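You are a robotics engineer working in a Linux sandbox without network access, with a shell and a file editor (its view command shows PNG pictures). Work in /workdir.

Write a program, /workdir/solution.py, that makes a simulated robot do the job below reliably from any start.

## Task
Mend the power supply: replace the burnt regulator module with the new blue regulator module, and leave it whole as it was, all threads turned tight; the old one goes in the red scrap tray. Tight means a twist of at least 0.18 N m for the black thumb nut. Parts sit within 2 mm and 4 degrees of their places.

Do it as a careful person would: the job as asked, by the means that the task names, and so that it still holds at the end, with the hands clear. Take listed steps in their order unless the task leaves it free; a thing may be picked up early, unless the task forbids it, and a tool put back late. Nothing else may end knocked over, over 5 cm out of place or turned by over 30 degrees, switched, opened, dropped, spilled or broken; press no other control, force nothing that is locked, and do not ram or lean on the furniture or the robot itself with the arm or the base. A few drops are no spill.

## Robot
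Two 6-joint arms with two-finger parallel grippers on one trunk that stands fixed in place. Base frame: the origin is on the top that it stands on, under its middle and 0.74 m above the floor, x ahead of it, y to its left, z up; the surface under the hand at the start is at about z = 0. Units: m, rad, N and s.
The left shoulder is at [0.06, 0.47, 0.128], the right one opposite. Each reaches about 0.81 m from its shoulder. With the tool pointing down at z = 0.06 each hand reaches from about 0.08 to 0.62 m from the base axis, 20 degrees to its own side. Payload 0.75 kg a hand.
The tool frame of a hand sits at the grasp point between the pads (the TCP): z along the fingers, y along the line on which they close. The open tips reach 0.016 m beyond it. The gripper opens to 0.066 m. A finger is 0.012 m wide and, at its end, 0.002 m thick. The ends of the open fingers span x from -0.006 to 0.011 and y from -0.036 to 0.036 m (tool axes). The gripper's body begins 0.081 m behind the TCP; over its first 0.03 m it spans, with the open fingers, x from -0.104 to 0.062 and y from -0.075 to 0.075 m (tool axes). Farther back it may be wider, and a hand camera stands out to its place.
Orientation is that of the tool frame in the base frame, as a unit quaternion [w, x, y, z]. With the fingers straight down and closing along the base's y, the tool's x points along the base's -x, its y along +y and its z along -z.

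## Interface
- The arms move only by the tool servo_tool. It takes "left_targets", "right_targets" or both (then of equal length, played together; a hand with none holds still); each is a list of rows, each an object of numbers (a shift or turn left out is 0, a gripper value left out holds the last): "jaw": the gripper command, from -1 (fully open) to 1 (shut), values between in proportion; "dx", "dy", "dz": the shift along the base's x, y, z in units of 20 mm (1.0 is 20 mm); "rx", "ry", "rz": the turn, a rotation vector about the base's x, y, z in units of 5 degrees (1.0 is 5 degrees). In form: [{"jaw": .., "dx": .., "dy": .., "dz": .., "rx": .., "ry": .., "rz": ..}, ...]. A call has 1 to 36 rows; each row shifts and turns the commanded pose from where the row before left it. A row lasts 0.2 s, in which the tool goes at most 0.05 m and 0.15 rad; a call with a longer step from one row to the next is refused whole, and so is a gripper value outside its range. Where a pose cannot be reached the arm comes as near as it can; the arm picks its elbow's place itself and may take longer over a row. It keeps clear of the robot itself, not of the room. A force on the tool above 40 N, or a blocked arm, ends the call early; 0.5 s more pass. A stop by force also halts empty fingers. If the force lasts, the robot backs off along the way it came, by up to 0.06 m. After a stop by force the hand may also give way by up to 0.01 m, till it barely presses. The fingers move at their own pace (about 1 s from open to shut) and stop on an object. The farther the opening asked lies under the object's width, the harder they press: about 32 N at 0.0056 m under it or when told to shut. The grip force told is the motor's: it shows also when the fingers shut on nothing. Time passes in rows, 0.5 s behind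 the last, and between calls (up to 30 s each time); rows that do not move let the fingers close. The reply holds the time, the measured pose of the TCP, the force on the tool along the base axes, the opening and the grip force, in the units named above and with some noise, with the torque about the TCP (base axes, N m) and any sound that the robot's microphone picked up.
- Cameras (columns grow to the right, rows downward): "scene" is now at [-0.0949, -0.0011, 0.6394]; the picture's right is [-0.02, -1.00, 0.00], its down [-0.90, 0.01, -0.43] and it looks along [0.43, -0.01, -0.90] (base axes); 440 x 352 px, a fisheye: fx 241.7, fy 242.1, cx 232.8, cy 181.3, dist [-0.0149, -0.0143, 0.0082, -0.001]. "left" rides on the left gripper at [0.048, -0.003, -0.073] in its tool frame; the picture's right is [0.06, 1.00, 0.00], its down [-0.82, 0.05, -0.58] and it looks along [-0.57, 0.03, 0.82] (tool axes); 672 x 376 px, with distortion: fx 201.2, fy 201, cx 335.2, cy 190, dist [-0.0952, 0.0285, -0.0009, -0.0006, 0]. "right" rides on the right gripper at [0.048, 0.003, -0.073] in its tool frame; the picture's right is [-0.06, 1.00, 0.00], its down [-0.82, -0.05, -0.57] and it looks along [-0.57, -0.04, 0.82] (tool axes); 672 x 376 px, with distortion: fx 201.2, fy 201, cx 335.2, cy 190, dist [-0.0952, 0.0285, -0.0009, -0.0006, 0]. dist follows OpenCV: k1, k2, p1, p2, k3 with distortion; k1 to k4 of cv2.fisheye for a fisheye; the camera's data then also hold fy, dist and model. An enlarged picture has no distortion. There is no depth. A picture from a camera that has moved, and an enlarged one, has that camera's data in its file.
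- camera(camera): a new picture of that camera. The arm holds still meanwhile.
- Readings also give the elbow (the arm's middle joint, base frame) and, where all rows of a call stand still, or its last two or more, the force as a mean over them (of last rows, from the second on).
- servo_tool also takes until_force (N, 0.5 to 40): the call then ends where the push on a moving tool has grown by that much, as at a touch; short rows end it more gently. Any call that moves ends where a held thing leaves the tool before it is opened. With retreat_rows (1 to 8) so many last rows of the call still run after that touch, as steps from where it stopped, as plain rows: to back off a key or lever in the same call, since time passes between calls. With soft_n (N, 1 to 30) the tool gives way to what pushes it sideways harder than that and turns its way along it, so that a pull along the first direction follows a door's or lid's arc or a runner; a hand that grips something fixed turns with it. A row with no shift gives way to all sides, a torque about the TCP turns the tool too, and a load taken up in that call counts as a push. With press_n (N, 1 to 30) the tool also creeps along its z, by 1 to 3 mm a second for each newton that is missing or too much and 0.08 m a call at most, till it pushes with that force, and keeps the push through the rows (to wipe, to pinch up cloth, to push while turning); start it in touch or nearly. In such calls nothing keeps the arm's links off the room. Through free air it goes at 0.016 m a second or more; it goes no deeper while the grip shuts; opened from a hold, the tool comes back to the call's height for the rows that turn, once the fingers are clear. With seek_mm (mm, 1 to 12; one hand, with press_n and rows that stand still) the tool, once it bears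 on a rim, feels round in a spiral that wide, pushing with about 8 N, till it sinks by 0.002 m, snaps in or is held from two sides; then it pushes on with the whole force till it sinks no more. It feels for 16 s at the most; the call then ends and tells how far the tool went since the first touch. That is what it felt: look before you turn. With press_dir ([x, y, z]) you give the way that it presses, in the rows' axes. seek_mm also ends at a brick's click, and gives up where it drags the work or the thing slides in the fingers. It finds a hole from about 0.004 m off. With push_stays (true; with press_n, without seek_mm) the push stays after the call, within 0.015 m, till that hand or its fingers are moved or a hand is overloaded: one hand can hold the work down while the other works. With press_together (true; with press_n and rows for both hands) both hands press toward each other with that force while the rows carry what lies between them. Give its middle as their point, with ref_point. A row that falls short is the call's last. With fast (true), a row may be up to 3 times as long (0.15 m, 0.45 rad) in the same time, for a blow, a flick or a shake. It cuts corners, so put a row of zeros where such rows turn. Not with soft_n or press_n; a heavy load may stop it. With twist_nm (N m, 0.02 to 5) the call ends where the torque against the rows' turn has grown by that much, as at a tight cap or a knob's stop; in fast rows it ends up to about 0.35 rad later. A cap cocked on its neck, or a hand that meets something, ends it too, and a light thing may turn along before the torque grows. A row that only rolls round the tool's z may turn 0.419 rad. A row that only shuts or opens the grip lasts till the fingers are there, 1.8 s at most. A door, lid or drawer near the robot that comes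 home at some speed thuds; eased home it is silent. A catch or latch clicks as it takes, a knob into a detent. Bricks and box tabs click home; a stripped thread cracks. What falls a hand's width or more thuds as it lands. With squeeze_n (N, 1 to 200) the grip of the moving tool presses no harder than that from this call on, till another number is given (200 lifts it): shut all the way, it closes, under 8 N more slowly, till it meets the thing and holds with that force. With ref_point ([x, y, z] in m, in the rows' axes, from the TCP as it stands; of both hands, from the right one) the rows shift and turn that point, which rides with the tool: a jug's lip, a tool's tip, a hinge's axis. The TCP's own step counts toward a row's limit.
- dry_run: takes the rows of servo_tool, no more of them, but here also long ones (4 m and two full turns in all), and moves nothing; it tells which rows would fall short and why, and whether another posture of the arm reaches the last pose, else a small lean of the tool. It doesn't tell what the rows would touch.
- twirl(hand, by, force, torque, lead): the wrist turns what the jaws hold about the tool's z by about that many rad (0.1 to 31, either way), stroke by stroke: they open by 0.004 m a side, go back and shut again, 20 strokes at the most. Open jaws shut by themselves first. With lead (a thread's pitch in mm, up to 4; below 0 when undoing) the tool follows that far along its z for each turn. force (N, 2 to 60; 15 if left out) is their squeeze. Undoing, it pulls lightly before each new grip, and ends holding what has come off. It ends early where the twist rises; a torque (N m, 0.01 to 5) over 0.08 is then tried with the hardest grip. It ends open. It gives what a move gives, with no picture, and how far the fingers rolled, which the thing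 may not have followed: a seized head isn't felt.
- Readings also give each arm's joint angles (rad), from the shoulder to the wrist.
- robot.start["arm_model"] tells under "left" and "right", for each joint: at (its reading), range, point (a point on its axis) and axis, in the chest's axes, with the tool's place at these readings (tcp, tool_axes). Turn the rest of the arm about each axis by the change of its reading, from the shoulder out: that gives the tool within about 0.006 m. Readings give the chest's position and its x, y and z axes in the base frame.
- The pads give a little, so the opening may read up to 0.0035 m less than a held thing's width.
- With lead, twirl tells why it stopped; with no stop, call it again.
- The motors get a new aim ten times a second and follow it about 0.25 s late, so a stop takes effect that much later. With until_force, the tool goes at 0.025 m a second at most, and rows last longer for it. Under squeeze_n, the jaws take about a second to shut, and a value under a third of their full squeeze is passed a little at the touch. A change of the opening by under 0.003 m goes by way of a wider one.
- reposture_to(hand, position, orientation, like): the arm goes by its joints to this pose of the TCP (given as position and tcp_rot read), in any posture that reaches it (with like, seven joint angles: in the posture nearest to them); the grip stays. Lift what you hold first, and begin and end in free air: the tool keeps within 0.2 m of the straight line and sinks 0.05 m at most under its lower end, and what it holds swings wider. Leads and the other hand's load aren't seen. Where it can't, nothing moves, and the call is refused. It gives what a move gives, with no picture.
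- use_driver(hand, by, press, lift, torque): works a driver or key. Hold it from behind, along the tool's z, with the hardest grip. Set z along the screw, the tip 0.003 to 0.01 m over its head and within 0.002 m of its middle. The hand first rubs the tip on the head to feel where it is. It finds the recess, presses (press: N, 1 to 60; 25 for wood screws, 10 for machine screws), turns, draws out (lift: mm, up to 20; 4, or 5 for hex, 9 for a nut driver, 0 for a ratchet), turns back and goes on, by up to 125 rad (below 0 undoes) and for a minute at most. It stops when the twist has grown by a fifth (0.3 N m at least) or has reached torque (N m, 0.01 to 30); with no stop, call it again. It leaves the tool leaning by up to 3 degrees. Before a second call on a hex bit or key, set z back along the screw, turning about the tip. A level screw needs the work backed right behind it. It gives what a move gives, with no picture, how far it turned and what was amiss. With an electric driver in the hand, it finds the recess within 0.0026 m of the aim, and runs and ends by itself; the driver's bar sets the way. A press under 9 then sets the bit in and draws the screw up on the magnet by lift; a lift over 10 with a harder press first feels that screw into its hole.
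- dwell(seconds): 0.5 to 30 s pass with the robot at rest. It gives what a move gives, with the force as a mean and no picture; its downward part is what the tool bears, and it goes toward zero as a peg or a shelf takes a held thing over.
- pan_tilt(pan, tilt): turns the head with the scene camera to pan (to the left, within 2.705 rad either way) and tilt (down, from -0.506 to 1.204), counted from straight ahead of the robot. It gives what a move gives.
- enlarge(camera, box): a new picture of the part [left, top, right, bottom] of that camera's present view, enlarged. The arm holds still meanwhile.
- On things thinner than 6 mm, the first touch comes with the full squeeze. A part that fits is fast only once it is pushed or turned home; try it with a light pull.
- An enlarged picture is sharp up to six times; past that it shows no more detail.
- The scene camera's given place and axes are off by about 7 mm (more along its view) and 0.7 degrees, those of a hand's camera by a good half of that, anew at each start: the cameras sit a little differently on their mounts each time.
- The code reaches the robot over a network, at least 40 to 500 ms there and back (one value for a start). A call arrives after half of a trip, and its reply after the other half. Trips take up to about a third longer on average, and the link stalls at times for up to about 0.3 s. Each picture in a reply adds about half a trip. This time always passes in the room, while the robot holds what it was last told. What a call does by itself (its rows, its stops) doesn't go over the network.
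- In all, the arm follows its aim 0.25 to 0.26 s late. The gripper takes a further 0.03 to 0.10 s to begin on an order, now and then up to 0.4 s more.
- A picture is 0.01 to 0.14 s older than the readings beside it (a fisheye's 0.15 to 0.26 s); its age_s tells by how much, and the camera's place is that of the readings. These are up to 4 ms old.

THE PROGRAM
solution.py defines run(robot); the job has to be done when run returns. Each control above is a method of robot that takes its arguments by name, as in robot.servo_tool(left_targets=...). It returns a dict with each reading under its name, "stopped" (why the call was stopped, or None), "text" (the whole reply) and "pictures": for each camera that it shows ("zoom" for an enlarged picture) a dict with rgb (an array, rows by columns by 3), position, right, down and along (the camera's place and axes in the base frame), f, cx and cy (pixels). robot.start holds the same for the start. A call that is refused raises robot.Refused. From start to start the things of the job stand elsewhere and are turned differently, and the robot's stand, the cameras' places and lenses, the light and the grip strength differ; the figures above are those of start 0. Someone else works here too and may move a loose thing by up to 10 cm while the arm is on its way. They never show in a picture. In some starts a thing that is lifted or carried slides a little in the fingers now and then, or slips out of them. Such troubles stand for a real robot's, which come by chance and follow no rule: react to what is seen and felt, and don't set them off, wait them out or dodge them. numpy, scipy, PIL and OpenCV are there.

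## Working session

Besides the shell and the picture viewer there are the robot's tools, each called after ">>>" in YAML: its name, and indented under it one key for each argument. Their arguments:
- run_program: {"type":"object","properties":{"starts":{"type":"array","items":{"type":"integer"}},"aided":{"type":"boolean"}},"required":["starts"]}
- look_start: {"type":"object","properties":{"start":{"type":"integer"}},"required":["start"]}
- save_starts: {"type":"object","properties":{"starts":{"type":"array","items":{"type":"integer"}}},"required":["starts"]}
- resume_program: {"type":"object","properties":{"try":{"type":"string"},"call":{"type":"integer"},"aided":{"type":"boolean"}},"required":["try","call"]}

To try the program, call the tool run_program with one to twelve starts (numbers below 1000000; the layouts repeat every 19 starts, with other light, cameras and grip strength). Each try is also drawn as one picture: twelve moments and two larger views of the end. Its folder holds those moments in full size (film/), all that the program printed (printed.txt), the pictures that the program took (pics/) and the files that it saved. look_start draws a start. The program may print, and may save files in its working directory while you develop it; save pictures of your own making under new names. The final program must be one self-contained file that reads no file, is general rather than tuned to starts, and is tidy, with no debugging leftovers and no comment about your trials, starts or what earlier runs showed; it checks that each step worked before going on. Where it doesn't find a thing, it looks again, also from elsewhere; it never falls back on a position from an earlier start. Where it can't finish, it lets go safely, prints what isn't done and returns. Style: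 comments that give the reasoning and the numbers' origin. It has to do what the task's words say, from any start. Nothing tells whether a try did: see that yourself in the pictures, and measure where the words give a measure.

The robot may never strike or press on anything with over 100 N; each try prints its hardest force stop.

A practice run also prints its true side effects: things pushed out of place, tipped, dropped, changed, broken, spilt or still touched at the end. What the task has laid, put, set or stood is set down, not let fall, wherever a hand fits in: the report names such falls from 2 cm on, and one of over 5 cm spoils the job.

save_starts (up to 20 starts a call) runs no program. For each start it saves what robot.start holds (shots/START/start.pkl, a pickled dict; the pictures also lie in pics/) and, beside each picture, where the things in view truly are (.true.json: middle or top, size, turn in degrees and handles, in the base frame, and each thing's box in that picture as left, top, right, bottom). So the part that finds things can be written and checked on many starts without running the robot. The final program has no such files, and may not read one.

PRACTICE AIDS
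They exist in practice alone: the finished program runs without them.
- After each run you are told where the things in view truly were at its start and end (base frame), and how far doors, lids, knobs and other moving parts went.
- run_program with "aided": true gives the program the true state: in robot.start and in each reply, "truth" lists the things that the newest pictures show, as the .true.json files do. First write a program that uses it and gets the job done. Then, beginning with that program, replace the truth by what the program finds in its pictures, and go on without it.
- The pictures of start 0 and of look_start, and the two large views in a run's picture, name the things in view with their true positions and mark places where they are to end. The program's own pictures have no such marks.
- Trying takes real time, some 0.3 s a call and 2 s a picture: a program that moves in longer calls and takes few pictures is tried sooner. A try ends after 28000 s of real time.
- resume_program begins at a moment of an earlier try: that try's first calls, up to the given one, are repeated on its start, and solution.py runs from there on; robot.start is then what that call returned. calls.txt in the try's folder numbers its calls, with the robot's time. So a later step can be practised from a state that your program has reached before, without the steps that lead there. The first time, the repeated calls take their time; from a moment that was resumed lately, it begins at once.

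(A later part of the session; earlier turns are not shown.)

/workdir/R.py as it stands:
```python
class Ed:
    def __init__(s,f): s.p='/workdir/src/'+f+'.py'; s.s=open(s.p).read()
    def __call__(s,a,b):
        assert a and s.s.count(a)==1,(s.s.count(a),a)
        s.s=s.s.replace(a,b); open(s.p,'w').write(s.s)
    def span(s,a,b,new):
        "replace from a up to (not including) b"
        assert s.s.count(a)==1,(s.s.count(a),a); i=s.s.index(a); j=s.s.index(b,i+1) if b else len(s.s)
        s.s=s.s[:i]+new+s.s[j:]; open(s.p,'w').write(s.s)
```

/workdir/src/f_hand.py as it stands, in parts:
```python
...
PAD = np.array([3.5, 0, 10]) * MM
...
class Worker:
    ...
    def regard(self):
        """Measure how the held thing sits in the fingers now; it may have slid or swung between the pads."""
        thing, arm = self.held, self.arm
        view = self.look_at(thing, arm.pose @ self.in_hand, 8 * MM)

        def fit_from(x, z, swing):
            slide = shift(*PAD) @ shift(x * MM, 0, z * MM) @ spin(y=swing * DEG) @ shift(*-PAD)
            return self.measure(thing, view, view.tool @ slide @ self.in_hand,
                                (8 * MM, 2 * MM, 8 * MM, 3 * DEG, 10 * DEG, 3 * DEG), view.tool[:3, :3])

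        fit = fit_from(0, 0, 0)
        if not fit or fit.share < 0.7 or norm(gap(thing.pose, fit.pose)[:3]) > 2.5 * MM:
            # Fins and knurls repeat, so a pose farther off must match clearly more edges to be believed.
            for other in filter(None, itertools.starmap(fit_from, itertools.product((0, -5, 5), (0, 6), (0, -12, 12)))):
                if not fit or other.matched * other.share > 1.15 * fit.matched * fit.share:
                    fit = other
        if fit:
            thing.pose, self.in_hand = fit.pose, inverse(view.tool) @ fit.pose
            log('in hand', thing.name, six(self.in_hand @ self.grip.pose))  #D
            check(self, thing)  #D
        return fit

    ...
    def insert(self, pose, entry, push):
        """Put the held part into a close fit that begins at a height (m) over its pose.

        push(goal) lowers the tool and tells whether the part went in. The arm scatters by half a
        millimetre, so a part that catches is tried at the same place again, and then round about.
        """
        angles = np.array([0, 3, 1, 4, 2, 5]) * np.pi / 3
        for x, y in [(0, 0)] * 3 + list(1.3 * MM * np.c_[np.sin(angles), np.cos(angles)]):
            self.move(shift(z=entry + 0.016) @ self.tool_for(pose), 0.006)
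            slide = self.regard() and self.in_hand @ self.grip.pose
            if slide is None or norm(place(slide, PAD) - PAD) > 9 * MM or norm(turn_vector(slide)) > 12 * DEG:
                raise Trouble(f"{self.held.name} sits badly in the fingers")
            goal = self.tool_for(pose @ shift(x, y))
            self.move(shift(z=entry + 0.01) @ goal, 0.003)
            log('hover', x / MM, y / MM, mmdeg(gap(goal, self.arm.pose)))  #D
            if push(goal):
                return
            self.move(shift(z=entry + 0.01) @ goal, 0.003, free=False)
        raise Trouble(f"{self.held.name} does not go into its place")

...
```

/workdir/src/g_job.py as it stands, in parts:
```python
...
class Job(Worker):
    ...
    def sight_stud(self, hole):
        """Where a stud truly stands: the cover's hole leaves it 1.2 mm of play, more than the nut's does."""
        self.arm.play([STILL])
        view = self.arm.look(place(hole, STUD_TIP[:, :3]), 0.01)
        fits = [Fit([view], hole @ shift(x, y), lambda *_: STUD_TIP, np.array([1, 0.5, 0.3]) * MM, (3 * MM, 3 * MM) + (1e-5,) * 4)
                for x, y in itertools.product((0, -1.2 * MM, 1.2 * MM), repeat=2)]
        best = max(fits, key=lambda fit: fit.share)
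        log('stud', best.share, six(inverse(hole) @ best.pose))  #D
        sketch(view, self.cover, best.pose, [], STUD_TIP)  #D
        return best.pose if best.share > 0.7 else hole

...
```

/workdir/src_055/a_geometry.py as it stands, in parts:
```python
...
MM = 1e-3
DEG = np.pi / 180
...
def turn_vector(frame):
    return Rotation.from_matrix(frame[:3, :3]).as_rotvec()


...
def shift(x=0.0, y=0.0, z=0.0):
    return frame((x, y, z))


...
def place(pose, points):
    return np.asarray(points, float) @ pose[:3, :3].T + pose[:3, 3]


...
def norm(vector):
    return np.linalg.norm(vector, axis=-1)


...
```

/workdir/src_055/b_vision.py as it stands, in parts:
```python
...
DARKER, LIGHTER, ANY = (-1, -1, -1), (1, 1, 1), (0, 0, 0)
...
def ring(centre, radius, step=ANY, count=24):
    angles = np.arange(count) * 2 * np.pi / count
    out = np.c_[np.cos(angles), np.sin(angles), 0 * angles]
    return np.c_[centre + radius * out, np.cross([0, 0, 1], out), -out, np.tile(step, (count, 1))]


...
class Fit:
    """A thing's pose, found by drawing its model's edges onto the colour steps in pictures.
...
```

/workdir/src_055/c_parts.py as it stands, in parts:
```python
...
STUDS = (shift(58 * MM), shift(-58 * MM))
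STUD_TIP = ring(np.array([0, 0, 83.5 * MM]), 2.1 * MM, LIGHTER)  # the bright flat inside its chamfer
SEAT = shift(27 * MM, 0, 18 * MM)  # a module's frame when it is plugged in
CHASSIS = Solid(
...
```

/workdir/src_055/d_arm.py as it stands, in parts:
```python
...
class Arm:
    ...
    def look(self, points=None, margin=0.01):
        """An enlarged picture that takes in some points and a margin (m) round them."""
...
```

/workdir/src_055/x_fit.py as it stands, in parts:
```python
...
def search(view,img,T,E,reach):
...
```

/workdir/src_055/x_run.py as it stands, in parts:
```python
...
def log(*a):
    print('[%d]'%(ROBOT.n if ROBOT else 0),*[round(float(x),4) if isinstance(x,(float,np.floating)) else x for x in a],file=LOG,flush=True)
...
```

```bash
cd /workdir && python3 - <<'E'
import sys; sys.path.insert(0,'/workdir')
from R import Ed
r=Ed('c_parts')
r('''STUD_TIP = ring(np.array([0, 0, 83.5 * MM]), 2.1 * MM, LIGHTER)  # the bright flat inside its chamfer
''','''# The flat inside a stud's chamfer mirrors the room, so it may show bright, dark or mottled.
STUD_TIPS = [ring(np.array([0, 0, 83.5 * MM]), radius * MM, step) for radius, step in ((2.05, LIGHTER), (1.9, DARKER), (1.95, ANY))]
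''')
r=Ed('g_job')
r.span("        view = self.arm.look(place(hole, STUD_TIP[:, :3]), 0.01)","        best = max(fits, key=lambda fit: fit.share)",'''        view = self.arm.look(place(hole, STUD_TIPS[0][:, :3]), 0.01)
        fits = [Fit([view], hole @ shift(x, y), lambda *_: tip, np.array([1, 0.5, 0.3]) * MM, (3 * MM, 3 * MM) + (1e-5,) * 4)
                for tip in STUD_TIPS for x, y in itertools.product((0, -1.2 * MM, 1.2 * MM), repeat=2)]
''')
r("best.pose, [], STUD_TIP)","best.pose, [], STUD_TIPS[0])")
r=Ed('f_hand')
r('''                if not fit or other.matched * other.share > 1.15 * fit.matched * fit.share:
''','''                if not fit or other.share > fit.share + 0.1 and other.matched > fit.matched:
''')
r('''            if slide is None or norm(place(slide, PAD) - PAD) > 9 * MM or norm(turn_vector(slide)) > 12 * DEG:
''','''            if slide is None or norm(place(slide, PAD) - PAD) > allowed or norm(turn_vector(slide)) > 12 * DEG:
''')
r('''        angles = np.array([0, 3, 1, 4, 2, 5]) * np.pi / 3
''','''        angles, allowed = np.array([0, 3, 1, 4, 2, 5]) * np.pi / 3, min(9 * MM, 0.35 * self.held.radius)
''')
E
./M 057_start45 636 700 150 | head -30; grep -a -c "" runs/057_start2[12]/log.txt; ./M 057_start22 60 200 140 | grep -a -B8 "survey" | head -40
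```

```text
[638] fit cover (312, 312, [-2.07, 2.26, -0.08, 0.09, -0.15, -1.99]))
[638] truth the cover [200.19 79.03 52.54] off [-3.81 -2.97 -0.46] yaw -96.0
[638] ===== 10 fasten the second nut 1054.5 cpu 66.2878
[641] fit a thumb nut 0 0.0 0.35 [ 0. 0. 0. 0. -0. 0.] x2
[644] fit a thumb nut 0 0.0 0.36 [0. 0. 0. 0. 0. 0.] x2
[680] survey 10
[683] fit a thumb nut 67 0.64 0.91 [-0.03 -0.31 -0.01 -0. -0. 3.76] x2
[683] truth a thumb nut [344.1 29.15 6.52] off [-4.9 -4.85 -0.48] yaw -77.0
[687] fit a thumb nut 106 0.87 0.94 [ 0.13 -0.03 -0.07 0.04 -0. 0.8 ]
[687] truth a thumb nut [344.24 29.11 6.45] off [-4.76 -4.89 -0.55] yaw -77.0
[690] at [-0.76 0.59 2.22 -0.22 -0.1 -0.12]
[691] at [-0.77 -0.09 -0.59 -0.11 -0.15 -0.11]
[693] grasp a thumb nut 0.0226 21.9
[696] fit a thumb nut 70 0.84 0.91 [ 0.75 -1.05 -1.71 1. 0.9 -0.28]
[696] in hand a thumb nut [-0.12 0.09 1.25 0.35 1.97 0.28]
[696] truth a thumb nut [342.98 28.9 26.14] off [-5.02 -5.1 -1.86] yaw -77.0
[699] fit cover (198, 198, [-0.81, 0.21, -0.14, 0.04, 0.47, 0.03]))
[699] truth the cover [199.82 79.2 52.39] off [-4.18 -2.8 -0.61] yaw -96.0
runs/057_start21/log.txt:5128
runs/057_start22/log.txt:689
[70] survey 10
```

```bash
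cd /workdir && python3 - <<'E'
import glob,re,numpy as np
for d in sorted(glob.glob('runs/0[3-5]*_*/log.txt')):
    last={}; held=None; step=None; slipped=False
    for l in open(d,errors='ignore'):
        m=re.match(r'\[(\d+)\] ===== (\d+)',l)
        if m: step=int(m[2])
        if 'slipped' in l or 'DROP' in l or 'grasp' in l: slipped=True; gl=l
        m=re.match(r'\[(\d+)\]    truth (.*?) \[(.*?)\] off \[(.*?)\] yaw (\S+)',l)
        if m and m[2]!='a thumb nut':
            p=np.array(m[3].split(),float)-np.array(m[4].split(),float); name=m[2]
            if name in last:
                q,n0,y0=last[name]; seg=''.join(x for x in open(d,errors='ignore') if (mm:=re.match(r'\[(\d+)\]',x)) and n0<=int(mm[1])<=int(m[1])) if np.linalg.norm((p-q)[:2])>20 else None
                if seg and not re.search('grasp %s|slipped|DROP|in hand %s|slid'%(name,name),seg) and abs(p[2]-q[2])<4 and 'down' not in seg[:200]: print(d[5:16],'step',step,m[1],name,q.round(),p.round(),round(np.linalg.norm((p-q)[:2])),y0,m[5])
            last[name]=(p,int(m[1]),m[5])
E
```

```text
041_start1/ step 7 440 the new module [152.  99.  18.] [110. 155.  18.] 70 41.0 41.0
044_start4/ step 3 370 the cover [260.  49.  53.] [309.   3.  53.] 67 -82.0 180.0
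047_start1/ step 7 440 the new module [152.  99.  18.] [110. 155.  18.] 70 41.0 41.0
053_start10 step 7 517 the new module [323. 302.  18.] [359. 364.  18.] 72 96.0 95.0
054_start8/ step 2 186 the new module [136. 180.  10.] [108. 269.  10.] 93 -59.0 -59.0
055_start20 step 2 124 the new module [220.   2.  10.] [140. -35.  10.] 88 -169.0 -175.0
057_start22 step 7 533 the new module [ 60. 222.  18.] [ 39. 296.  18.] 77 -65.0 -55.0
```

```bash
cd /workdir && ls && cat final.sh && wc -l src/*.py
```

```text
F
L
M
R.py
S
build.sh
data
dev.py
final.sh
layouts.py
mk.sh
mont.py
pics
plot.py
runs
shots
solution.py
src
src_053
src_055
start0
t1.py
t10.py
t11.py
t12.py
t13.py
t14.py
t15.py
t16.py
t17.py
t18.py
t19.py
t2.py
t20.py
t21.py
t22.py
t23.py
t24.py
t25.py
t26.py
t27.py
t28.py
t29.py
t3.py
t30.py
t31.py
t32.py
t33.py
t34.py
t35.py
t36.py
t37.py
t38.py
t39.py
t4.py
t40.py
t41.py
t42.py
t43.py
t44.py
t5.py
t50.py
t51.py
t52.py
t53.py
t54.py
t55.py
t56.py
t6.py
t7.py
t8.py
t9.py
v
#!/bin/bash
# final build: no debug lines
cd /workdir; cat src/[a-w]_*.py | grep -v '#D$' > solution.py; python3 -c "import ast;ast.parse(open('solution.py').read())"
python3 -m pyflakes solution.py 2>/dev/null; grep -n "log(\|sketch(\|dump(\|KLOG\|six(\|mmdeg\|traceback" solution.py; wc solution.py; awk 'length>130' solution.py | wc -l
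   128 src/a_geometry.py
   272 src/b_vision.py
   256 src/c_parts.py
   298 src/d_arm.py
    19 src/e1.py
    23 src/e2.py
    11 src/e3.py
   126 src/e_bench.py
   481 src/f_hand.py
   726 src/g_job.py
    81 src/x_base.py
    52 src/x_cal.py
    29 src/x_dbg.py
    19 src/x_drop.py
    23 src/x_e10.py
    18 src/x_e11.py
     9 src/x_e12.py
    17 src/x_e13.py
    20 src/x_e20.py
    14 src/x_e21.py
    11 src/x_e22.py
    35 src/x_e23.py
    12 src/x_e30.py
    16 src/x_e31.py
    39 src/x_e4.py
    23 src/x_e40.py
    23 src/x_e41.py
    18 src/x_e5.py
    12 src/x_e50.py
    29 src/x_e6.py
    23 src/x_e7.py
    36 src/x_e8.py
    53 src/x_e9.py
    75 src/x_fit.py
    57 src/x_run.py
    14 src/x_view.py
  3098 total
```

```bash
cd /workdir && cat src/f_hand.py
```

```text
# ---------------------------------------------------------------- finding, taking and setting down

# The middle of the pads' contact, in the tool frame: the fingertips lie 3.5 mm off the tool's axis.
PAD = np.array([3.5, 0, 10]) * MM
SLACK = 14 * MM  # how much wider than a thing the fingers open for it
STEP = 2.5 * MM  # near contact: the arm presses 1 to 4 N harder for each millimetre
BACK = 35 * MM  # from this far back the camera sees a thing between the fingers
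# How far a fit may stray from its guess (m and rad): for a thing that lies level, and for one that may lean.
LEVEL, FREE = (0.02, 0.02, 0.5 * MM, 0.5 * DEG, 0.5 * DEG, 0.4), (0.02,) * 3 + (0.3,) * 3
# The arm stays within the width of its own foot, since a wall may stand beside that.
ELBOW_LIMIT, HAND_LIMIT = 0.495, 0.535


class Grip:
    """A way to hold a thing: the tool's pose in the thing's frame, and the width between the pads."""

    def __init__(self, point, closing, pointing, width, squeeze=200, pad=PAD):
        closing, pointing = unit(np.array(closing, float)), unit(np.array(pointing, float))
        self.pose = frame(np.array(point) * MM, np.c_[np.cross(closing, pointing), closing, pointing]) @ shift(*-pad)
        self.width, self.squeeze, self.opening = width * MM, squeeze, width * MM + SLACK


def best_of(fits):
    return max(filter(None, fits), key=lambda fit: fit.score, default=None)


class Worker:
    """The left arm at the bench: it finds things, moves clear of them, takes them and sets them down."""

    def __init__(self, robot, things):
        self.robot, self.things = robot, things
        self.arm = Arm(robot, "left")
        self.shoulder = self.arm.chain.points[1]
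        self.middle = standing(0.3, 0.2, self.outward(np.array([0.3, 0.2])), 0.22) @ DOWN
        self.head_lens = robot.start["pictures"]["scene"]
        self.bench, self.head, self.views = None, None, []
        self.fixtures = None  # the first map, without the things of the job
        self.held = self.grip = self.in_hand = None

    # ---- moving clear of things

    def space(self, *leaving):
        return Space(self.bench, [thing for thing in self.things
                                  if thing.pose is not None and thing not in (*leaving, self.held)])

    def outward(self, point):
        """The direction from the shoulder to a point, as an angle."""
        return np.arctan2(*(point[:2] - self.shoulder[:2])[::-1])

    def upright(self, point, roll=0.0):
        """The tool pointing down at a point, its last joint turned by an angle about the tool's z."""
        return frame(point) @ spin(z=self.outward(point)) @ DOWN @ spin(z=roll + self.arm.zero[5] * self.arm.roll_sign)

    def body(self, opening):
        """Points all over the hand and what it holds, in the tool frame."""
        if self.held:
            return np.vstack([hand_points(self.arm.opening), place(self.in_hand, hull(self.held.solid))])
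        return hand_points(opening)

    def clearance(self, space, joints, points, strictness=20):
        """How far some points of the tool frame, and the forearm, keep from everything.

        Each millimetre beyond the sideways limits costs as many as the strictness says.
        """
        pose, links, _ = self.arm.chain.links(joints)
        points = place(pose, points)
        # With the elbow folded, the robot's guard keeps the hand 0.115 m from the middle of its column and upper arm.
        own = np.vstack([links[0], np.linspace(links[1], links[2], 6)])
        spare = norm(points[:, None] - own).min() - 0.115 if joints[2] > 2.3 else 1.0
        points = np.vstack([points, np.linspace(links[2], links[4], 8) - (0, 0, 0.04)])
        beyond = max(links[2, 1] - ELBOW_LIMIT, points[:, 1].max() - HAND_LIMIT)
        # The mat's height is known well, so 3 mm above it are as good as 8 mm beside a thing.
        return min(spare, space.clearance(points), points[:, 2].min() + 5 * MM, 0.022 - strictness * beyond)

    def room_for(self, space, pose, opening, back=BACK):
        """The hand's clearance at a pose and on the way in along its fingers; below 0 if out of reach."""
        points, least = hand_points(opening), np.inf
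        if space.clearance(place(pose, points)) == 0:
            return 0.0
        for distance in (0, back):
            joints = self.arm.posture(pose @ shift(z=-distance))
            least = min(least, -1.0 if joints is None else self.clearance(space, joints, points))
            if least <= 0:
                break
        return least

    def raised(self, pose, height):
        """The posture above a pose, drawn in or out a little where the arm's reach needs it."""
        way = self.outward(pose[:3, 3])
        for slide in (0, -0.03, 0.03, -0.06, 0.06, -0.1, 0.1, 0.15):
            above = shift(slide * np.cos(way), slide * np.sin(way), max(0, height - pose[2, 3])) @ pose
            joints = self.arm.posture(above)
            if joints is not None and self.arm.chain.links(joints)[1][2, 1] < ELBOW_LIMIT:
                return above
        raise Trouble("no posture above a pose")

    def route(self, goal):
        """The lowest clear way to a pose, up, across and down, as a joint path; None if there is none."""
        arm, space = self.arm, self.space()
        points = self.body(arm.opening)
        if arm.posture(goal) is None:
            return None
        ends = [self.clearance(space, joints, points, 1) for joints in (arm.joints, arm.posture(goal))]
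        ways = []
        for via, height in itertools.product(([], [arm.posture(self.middle)]), (0, 0.06, 0.09, 0.12, 0.15, 0.18, 0.21, 0.25)):
            try:
                up = arm.line(self.raised(arm.pose, height))
                across = up[-1:]
                for joints in (*via, arm.posture(self.raised(goal, height))):
                    across += arm.swing(joints, across[-1])
                down = arm.line(goal, start=across[-1])
            except Trouble:
                continue
            # Swings are quick and loose, so they need more room than the straight moves at the ends.
            needs = (min(0.01, ends[0] - 2 * MM), 0.022, min(0.01, ends[1] - 2 * MM))
            spare = min(self.clearance(space, joints, points, 1) - need
                        for path, need in zip((up, across, down), needs) for joints in path)
            ways.append((spare, up + across + down))
            if spare >= 0:
                break
        spare, path = max(ways, key=lambda way: way[0], default=(-1, None))
        log('travel', len(ways), len(path or ()), round(spare / MM))  #D
        return path if spare > -0.01 else None

    def travel(self, goal):
        path = self.route(goal)
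        if not path:
            raise Trouble("no clear way for the hand")
        self.go(path)

    def swing_to(self, goal):
        """Swing to a pose high above the things, for which no map is needed; False if out of reach."""
        joints = self.arm.posture(goal)
        if joints is None or self.arm.chain.links(joints)[1][2, 1] > ELBOW_LIMIT:
            return False
        self.go(self.arm.swing(joints))
        self.arm.play([STILL])
        return True

    def check(self, stopped):
        self.check_hold()
        if stopped:
            raise Trouble(f"the hand was stopped: {stopped}")

    def go(self, path, **options):
        self.check(self.arm.follow(path, **options))

    def move(self, goal, stride=0.01, **options):
        self.go(self.arm.line(goal, stride), **options)

    # ---- finding

    def head_view(self, points=None):
        """A picture from the head: of the bench's left half, or enlarged round some points."""
        box = [80, 20, 380, 320]
        if points is not None:
            pixels = self.head.project(points) - self.head.centre
            radius = norm(pixels)[:, None]  # the lens is close to an equidistant fisheye
            lens = self.head_lens
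            pixels = pixels / radius * lens["f"] * np.arctan(radius / self.head.f) + (lens["cx"], lens["cy"])
            size = lens["rgb"].shape[1::-1]
            box = [int(v) for v in (*np.maximum(pixels.min(0), 0), *np.minimum(pixels.max(0), size))]
        picture = self.robot.enlarge(camera="scene", box=box)["pictures"]["zoom"]
        return View(picture, camera_pose(picture))

    def open_wide(self):
        if not self.held and self.arm.opening < FULL_OPENING - 5 * MM:
            self.arm.jaws(FULL_OPENING)

    def survey(self):
        """Map the bench anew, from the head and from stations spread over the hand's reach."""
        arm, views = self.arm, []
        if self.bench:
            self.travel(self.middle)
        self.open_wide()
        for x, y, lean, roll in ((0.3, 0.15, -0.25, 1.57), (0.26, 0, -0.25, 1.57), (0.12, 0.13, -0.25, 1.57),
                                 (0.12, 0.13, 0, 0), (0.26, 0, 0, 0), (0.38, 0.1, 0, 0), (0.38, 0.1, -0.5, 2.6),
                                 (0.36, 0.3, -0.5, 2.6), (0.36, 0.3, -0.25, 1.57), (0.34, 0.4, 0, 0)):
            station = standing(x, y, self.outward(np.array([x, y])), 0.22) @ spin(y=lean) @ DOWN @ spin(z=roll)
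            if self.swing_to(shift(z=0.05 * bool(self.held)) @ station):
                views.append(arm.look())
        self.head = self.head_view()
        self.bench = Bench([self.head, *views])
        for thing in self.things:
            if thing.pose is not None and thing is not self.held:
                self.bench.forget(thing)
        self.views = views + [self.head_view(rectangle(x, x + 0.32, y, y + 0.32, 0))
                              for x in (-0.05, 0.2) for y in (-0.1, 0.17)]
        log('survey', len(views))  #D
        dump('survey', head=vd(self.head), views=[vd(v) for v in self.views], heights=self.bench.heights.copy())  #D

    def vantages(self, point, distance):
        """Poses from which the camera has a clear look at a point, the nearest first."""
        arm, space, found = self.arm, self.space(), []
        points = self.body(FULL_OPENING)
        for farther in (1, 1.4):
            for lean, roll in itertools.product((0, -0.35, 0.35, -0.7, 0.6), np.arange(-3, 4) * 0.8):
                ray = turn((0, -14 * DEG, 0))[:, 2] * farther * distance  # that way the picture is free of the fingers
                sight = arm.mount[:3, 3] + np.outer((0, 0.65, 1), ray)
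                pose = spin(z=self.outward(point)) @ spin(y=lean) @ DOWN @ spin(z=roll)
                pose[:3, 3] = point - place(pose, sight[2])
                joints = arm.posture(pose)
                if joints is not None and self.clearance(space, joints, points) > 0.02:
                    hidden = space.clearance(place(pose, sight[:2])) < 0.01
                    found.append((np.abs(joints - arm.joints).max() + 3 * abs(lean) + 3 * hidden + 5 * farther, pose))
            if len(found) > 3:
                break
        poses = []
        for _, pose in sorted(found, key=lambda pair: pair[0]):
            if all(norm(gap(pose, other)[3:]) > 1 for other in poses):
                poses.append(pose)
        return poses

    def neighbours(self, thing, pose):
        return [(other.solid, other.pose) for other in self.things if other is not thing and other.pose is not None
                and (other is self.held or norm(other.pose[:3, 3] - pose[:3, 3]) < other.radius + thing.radius + 0.02)]

    def look_at(self, thing, pose, margin=0.012):
        self.arm.play([STILL])
        view = self.arm.look(place(pose, thing.solid.corners), margin)
        self.check_hold()
        if self.held:
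            self.held.pose = view.tool @ self.in_hand
        return view

    def measure(self, thing, view, guess, leeway=None, axes=np.eye(3)):
        """Fit a thing to a picture from a near guess; None unless the picture bears it out."""
        others = self.neighbours(thing, guess)
        if thing.solid is COVER:
            fit = find_cover(view, guess, [pair for pair in others if pair[0] is not CHASSIS])
            log('  fit cover', fit and (fit.matched, fit.expected, mmdeg(gap(guess, fit.pose))))  #D
            sketch(view, thing, fit.pose if fit else guess, [], TOP_VENTS.outlines)  #D
            if fit:
                fit.score = fit.share + thing.likeness(view, fit.pose, others)
            return fit
        leaning = thing.fallen and np.abs(gap(guess, thing.nearest_rest(guess, view.eye)) / LEVEL)[2:5].max() > 4
        fit = Fit([view], guess, lambda view, pose: thing.solid.edges(view, pose, others),
                  np.array([4, 2.5, 1.5, 0.8, 0.5]) * MM, leeway or (FREE if leaning else LEVEL), axes)
        likeness = thing.likeness(view, fit.pose, others)
        log('  fit', thing.name, fit.matched, round(fit.share, 2), round(likeness, 2), mmdeg(gap(guess, fit.pose)))  #D
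        sketch(view, thing, fit.pose, others)  #D
        # True fits score 1.4 and more; other things taken for this one stay under 1.2.
        fit.score = fit.share + likeness - 0.08 * leaning
        return fit if fit.matched > 25 and fit.share > 0.42 and fit.score > 1.2 else None

    def recognise(self, thing, view, guess):
        """The thing in a picture, at a guessed pose or within a few centimetres of it."""
        fits, middle = [self.measure(thing, view, guess)], place(guess, thing.solid.middle)
        if thing.solid is COVER:
            return fits[0] or best_of(self.measure(thing, view, start) for start in cover_guesses(view, middle))
        image = silhouettes(view, [pair for pair in self.neighbours(thing, guess) if thing.fallen and pair[0] in SMALL])
        for search, enough in ((thing.close_guesses, 0.8), (thing.tumbles, 0.65))[:1 + thing.fallen]:
            if not any(fit and fit.share > enough for fit in fits):
                fits += [self.measure(thing, view, start) for start in search(view, image, middle)]
        best = best_of(fits)
        if best and thing.fallen:
            best = best_of([best, self.measure(thing, view, thing.nearest_rest(best.pose, view.eye))])
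            return best if best.score > 1.35 else None  # among so many poses, one may fit fairly well by chance
        return best

    def candidates(self, thing):
        """Where the survey suggests that a thing lies, the likeliest first."""
        if self.fixtures is not None:
            area = 1.2 * thing.radius ** 2  # about what each of the things covers
            patches = sorted(self.bench.patches(self.fixtures), key=lambda patch: abs(np.log(patch[0] / area)))
            middles = [middle for _, middle in patches[:3]]
            if thing.fallen:  # it may also lie in or on one of the large things
                middles += [other.pose[:3, 3] * (1, 1, 0) for other in self.things
                            if other.pose is not None and other.radius > 0.06]
            yield from (frame(middle) @ thing.rests[0] for middle in middles)
        found = []
        for view in self.views:
            ray = view.rays(np.array(view.rgb.shape[1::-1]) * (0.5, 0.5 if view.tool is None else 0.3))
            found += thing.guesses(view, view.eye - ray * view.eye[2] / ray[2], 0.17, 2)
        taken = [place(other.pose, other.solid.middle) for other in self.things
                 if other is not thing and other.solid is thing.solid and other.pose is not None]
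        for score, pose in sorted(found, key=lambda pair: -pair[0]):
            middle = place(pose, thing.solid.middle)
            if score > 0.3 and all(norm(middle - other) > 1.5 * thing.radius for other in taken):
                log('candidate', thing.name, round(score, 2), middle / MM)  #D
                taken.append(middle)
                yield pose

    def inspect(self, thing, guess, looks):
        """Look at a place from up to so many sides, till the thing is recognised there."""
        poses = self.vantages(place(guess, thing.solid.middle), 0.12 + 1.3 * thing.radius)
        for path in itertools.islice(filter(None, map(self.route, poses[:4])), looks):
            self.go(path)
            self.open_wide()
            fit = self.recognise(thing, self.look_at(thing, guess, thing.doubt if thing.pose is None else 0.02), guess)
            if fit:
                self.record(thing, fit.pose)
                return True
        return False

    def locate(self, thing):
        """Find a thing: where it last was, or else anywhere on the bench."""
        if thing.pose is not None and self.inspect(thing, thing.pose, 2):
            return
        for attempt in range(3):
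            if thing.pose is not None or attempt or not self.views:
                print(f"looking for {thing.name} again")
                self.forget(thing)
                self.survey()
            thing.fallen |= attempt > 0 and thing.mount is None
            if any(self.inspect(thing, guess, 2) for guess in itertools.islice(self.candidates(thing), 7)):
                return
        raise Trouble(f"{thing.name} cannot be found")

    def with_parts(self, thing):
        """A thing and all that moves with it."""
        return [part for part in self.things if part.mount is not None] if thing.mount is not None else [thing]

    def forget(self, thing):
        for part in self.with_parts(thing):
            part.pose = None

    def record(self, thing, pose):
        """Note where a thing is."""
        if thing.symmetry == 2 and pose[:3, 0] @ thing.front < 0:
            pose = pose @ spin(z=np.pi)
        for part in self.with_parts(thing):
            part.pose = pose if part is thing else pose @ inverse(thing.mount) @ part.mount
            part.front = part.pose[:3, 0]
            self.bench.forget(part)
        check(self, thing)  #D

    def confirm(self, thing, within=6 * MM, margin=0.012):
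        """Measure a thing anew from where the hand is now."""
        fit = self.measure(thing, self.look_at(thing, thing.pose, margin), thing.pose)
        if not fit or norm(gap(thing.pose, fit.pose)[:3]) > within:
            raise Trouble(f"{thing.name} is not where it was")
        self.record(thing, fit.pose)

    # ---- taking and setting down

    def best_grip(self, thing, grips, pose=None, space=None):
        """The first of some grips that has ample room, or the roomiest that will do; None if none does."""
        pose, space = thing.pose if pose is None else pose, space or self.space(thing)
        best, most = None, 5 * MM
        for grip in grips:
            room = self.room_for(space, pose @ grip.pose, grip.opening)
            if room > most + (2 * MM if best else 0):
                best, most = grip, room
            if most > 0.012:
                break
        return best

    def reach_for(self, thing, grip, landmark=None):
        """Bring the open fingers round a thing, after a last look at it or at what it is mounted on."""
        self.arm.jaws(grip.opening)
        self.travel(thing.pose @ grip.pose @ shift(z=-BACK))
        self.confirm(landmark or thing)
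        goal = thing.pose @ grip.pose
        self.move(goal @ shift(z=-0.02), 0.006)
        self.arm.trim(goal @ shift(z=-0.02), goal[:3, 2], 0.4 * MM, 14)
        aim = goal
        for _ in range(3):  # friction in the shoulder may hold the hand up by a few millimetres
            self.move(aim, 0.005, free=False)
            short = gap(self.arm.pose, goal)[2]
            log('at', mmdeg(gap(goal, self.arm.pose)))  #D
            if abs(short) < 1.5 * MM or self.arm.load > 6:
                break
            aim = shift(z=np.clip(short, -3 * MM, 3 * MM)) @ aim
        if norm(gap(goal, self.arm.pose)[:3]) > 5 * MM:
            raise Trouble(f"the fingers did not get round {thing.name}")

    def grasp(self, thing, grip):
        arm = self.arm
        arm.play(arm.relax())
        arm.jaws(0, squeeze_n=grip.squeeze)
        log('grasp', thing.name, arm.opening, arm.grip_force)  #D
        if abs(arm.opening + MM - grip.width) > 3 * MM:  # the pads give by about a millimetre
            arm.jaws(grip.opening)
            raise Trouble(f"the grip on {thing.name} failed")
        in_hand = inverse(arm.pose) @ thing.pose
        self.in_hand = shift(y=-place(in_hand @ grip.pose, PAD)[1]) @ in_hand  # the fingers centre it
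        self.held, self.grip, thing.fallen = thing, grip, False
        self.empty_bias, self.views = arm.bias.copy(), []  # the survey's pictures are out of date now

    def take(self, thing, grip, height=0.025):
        self.reach_for(thing, grip)
        self.grasp(thing, grip)
        self.lift(height)

    def lift(self, height):
        self.held.mount = None
        self.move(shift(z=height) @ self.arm.pose, 0.005)

    def check_hold(self):
        """The fingers close on nothing when a thing has slipped out."""
        thing = self.held
        if thing and self.arm.opening < self.grip.width - 6 * MM:
            self.held, self.arm.bias = None, self.empty_bias
            self.arm.jaws(self.grip.opening)
            if thing.mount is None:
                thing.pose, thing.fallen = None, True
            raise Trouble(f"{thing.name} slipped out of the fingers")

    def regard(self):
        """Measure how the held thing sits in the fingers now; it may have slid or swung between the pads."""
        thing, arm = self.held, self.arm
        view = self.look_at(thing, arm.pose @ self.in_hand, 8 * MM)

        def fit_from(x, z, swing):
            slide = shift(*PAD) @ shift(x * MM, 0, z * MM) @ spin(y=swing * DEG) @ shift(*-PAD)
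            return self.measure(thing, view, view.tool @ slide @ self.in_hand,
                                (8 * MM, 2 * MM, 8 * MM, 3 * DEG, 10 * DEG, 3 * DEG), view.tool[:3, :3])

        fit = fit_from(0, 0, 0)
        if not fit or fit.share < 0.7 or norm(gap(thing.pose, fit.pose)[:3]) > 2.5 * MM:
            # Fins and knurls repeat, so a pose farther off must match clearly more edges to be believed.
            for other in filter(None, itertools.starmap(fit_from, itertools.product((0, -5, 5), (0, 6), (0, -12, 12)))):
                if not fit or other.share > fit.share + 0.1 and other.matched > fit.matched:
                    fit = other
        if fit:
            thing.pose, self.in_hand = fit.pose, inverse(view.tool) @ fit.pose
            log('in hand', thing.name, six(self.in_hand @ self.grip.pose))  #D
            check(self, thing)  #D
        return fit

    def tool_for(self, pose):
        """The tool's pose that puts the held thing at a pose."""
        return pose @ inverse(self.in_hand)

    def set_down(self, pose):
        """Carry the held thing to a pose on the bench, press it lightly onto that and let go."""
        self.travel(shift(z=0.025) @ self.tool_for(pose))
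        self.regard()
        goal = self.tool_for(pose)
        self.move(shift(z=0.01) @ goal, 0.006)
        self.lower(goal)
        self.let_go(pose)

    def lower(self, goal, force=4):
        """Go down to a pose in small steps till the hand bears with a force (N); returns the height left."""
        arm = self.arm
        for _ in range(30):
            self.check(arm.steer(goal, -STEP))
            height = gap(goal, arm.pose)[2]
            log('down', mmdeg(gap(goal, arm.pose)), arm.force, arm.load)  #D
            if arm.snapped or height < -7 * MM or arm.load > force:
                break
        return height

    def insert(self, pose, entry, push):
        """Put the held part into a close fit that begins at a height (m) over its pose.

        push(goal) lowers the tool and tells whether the part went in. The arm scatters by half a
        millimetre, so a part that catches is tried at the same place again, and then round about.
        """
        angles, allowed = np.array([0, 3, 1, 4, 2, 5]) * np.pi / 3, min(9 * MM, 0.35 * self.held.radius)
        for x, y in [(0, 0)] * 3 + list(1.3 * MM * np.c_[np.sin(angles), np.cos(angles)]):
            self.move(shift(z=entry + 0.016) @ self.tool_for(pose), 0.006)
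            slide = self.regard() and self.in_hand @ self.grip.pose
            if slide is None or norm(place(slide, PAD) - PAD) > allowed or norm(turn_vector(slide)) > 12 * DEG:
                raise Trouble(f"{self.held.name} sits badly in the fingers")
            goal = self.tool_for(pose @ shift(x, y))
            self.move(shift(z=entry + 0.01) @ goal, 0.003)
            log('hover', x / MM, y / MM, mmdeg(gap(goal, self.arm.pose)))  #D
            if push(goal):
                return
            self.move(shift(z=entry + 0.01) @ goal, 0.003, free=False)
        raise Trouble(f"{self.held.name} does not go into its place")

    def let_go(self, pose):
        arm, thing = self.arm, self.held
        self.held, thing.front = None, pose[:3, 0]
        self.record(thing, pose)
        arm.jaws(self.grip.opening)
        arm.bias = self.empty_bias
        self.move(arm.pose @ shift(z=-BACK), 0.006)

    def spots(self, space, radius, near):
        """Places on the bare mat with a radius of room, the best first: roomy and near a point."""
        grid = np.array(list(itertools.product(np.arange(-0.04, 0.5, 0.02), np.arange(-0.1, 0.5, 0.02), [0])))
        room, reach = space.room(grid), norm(grid[:, :2] - self.shoulder[:2])
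        cost = 0.3 * norm(grid[:, :2] - near[:2]) - np.minimum(room, radius + 0.05) + 0.5 * np.abs(reach - 0.38)
        return [grid[k] for k in np.argsort(cost) if room[k] > radius and 0.22 < reach[k] < 0.53]
```

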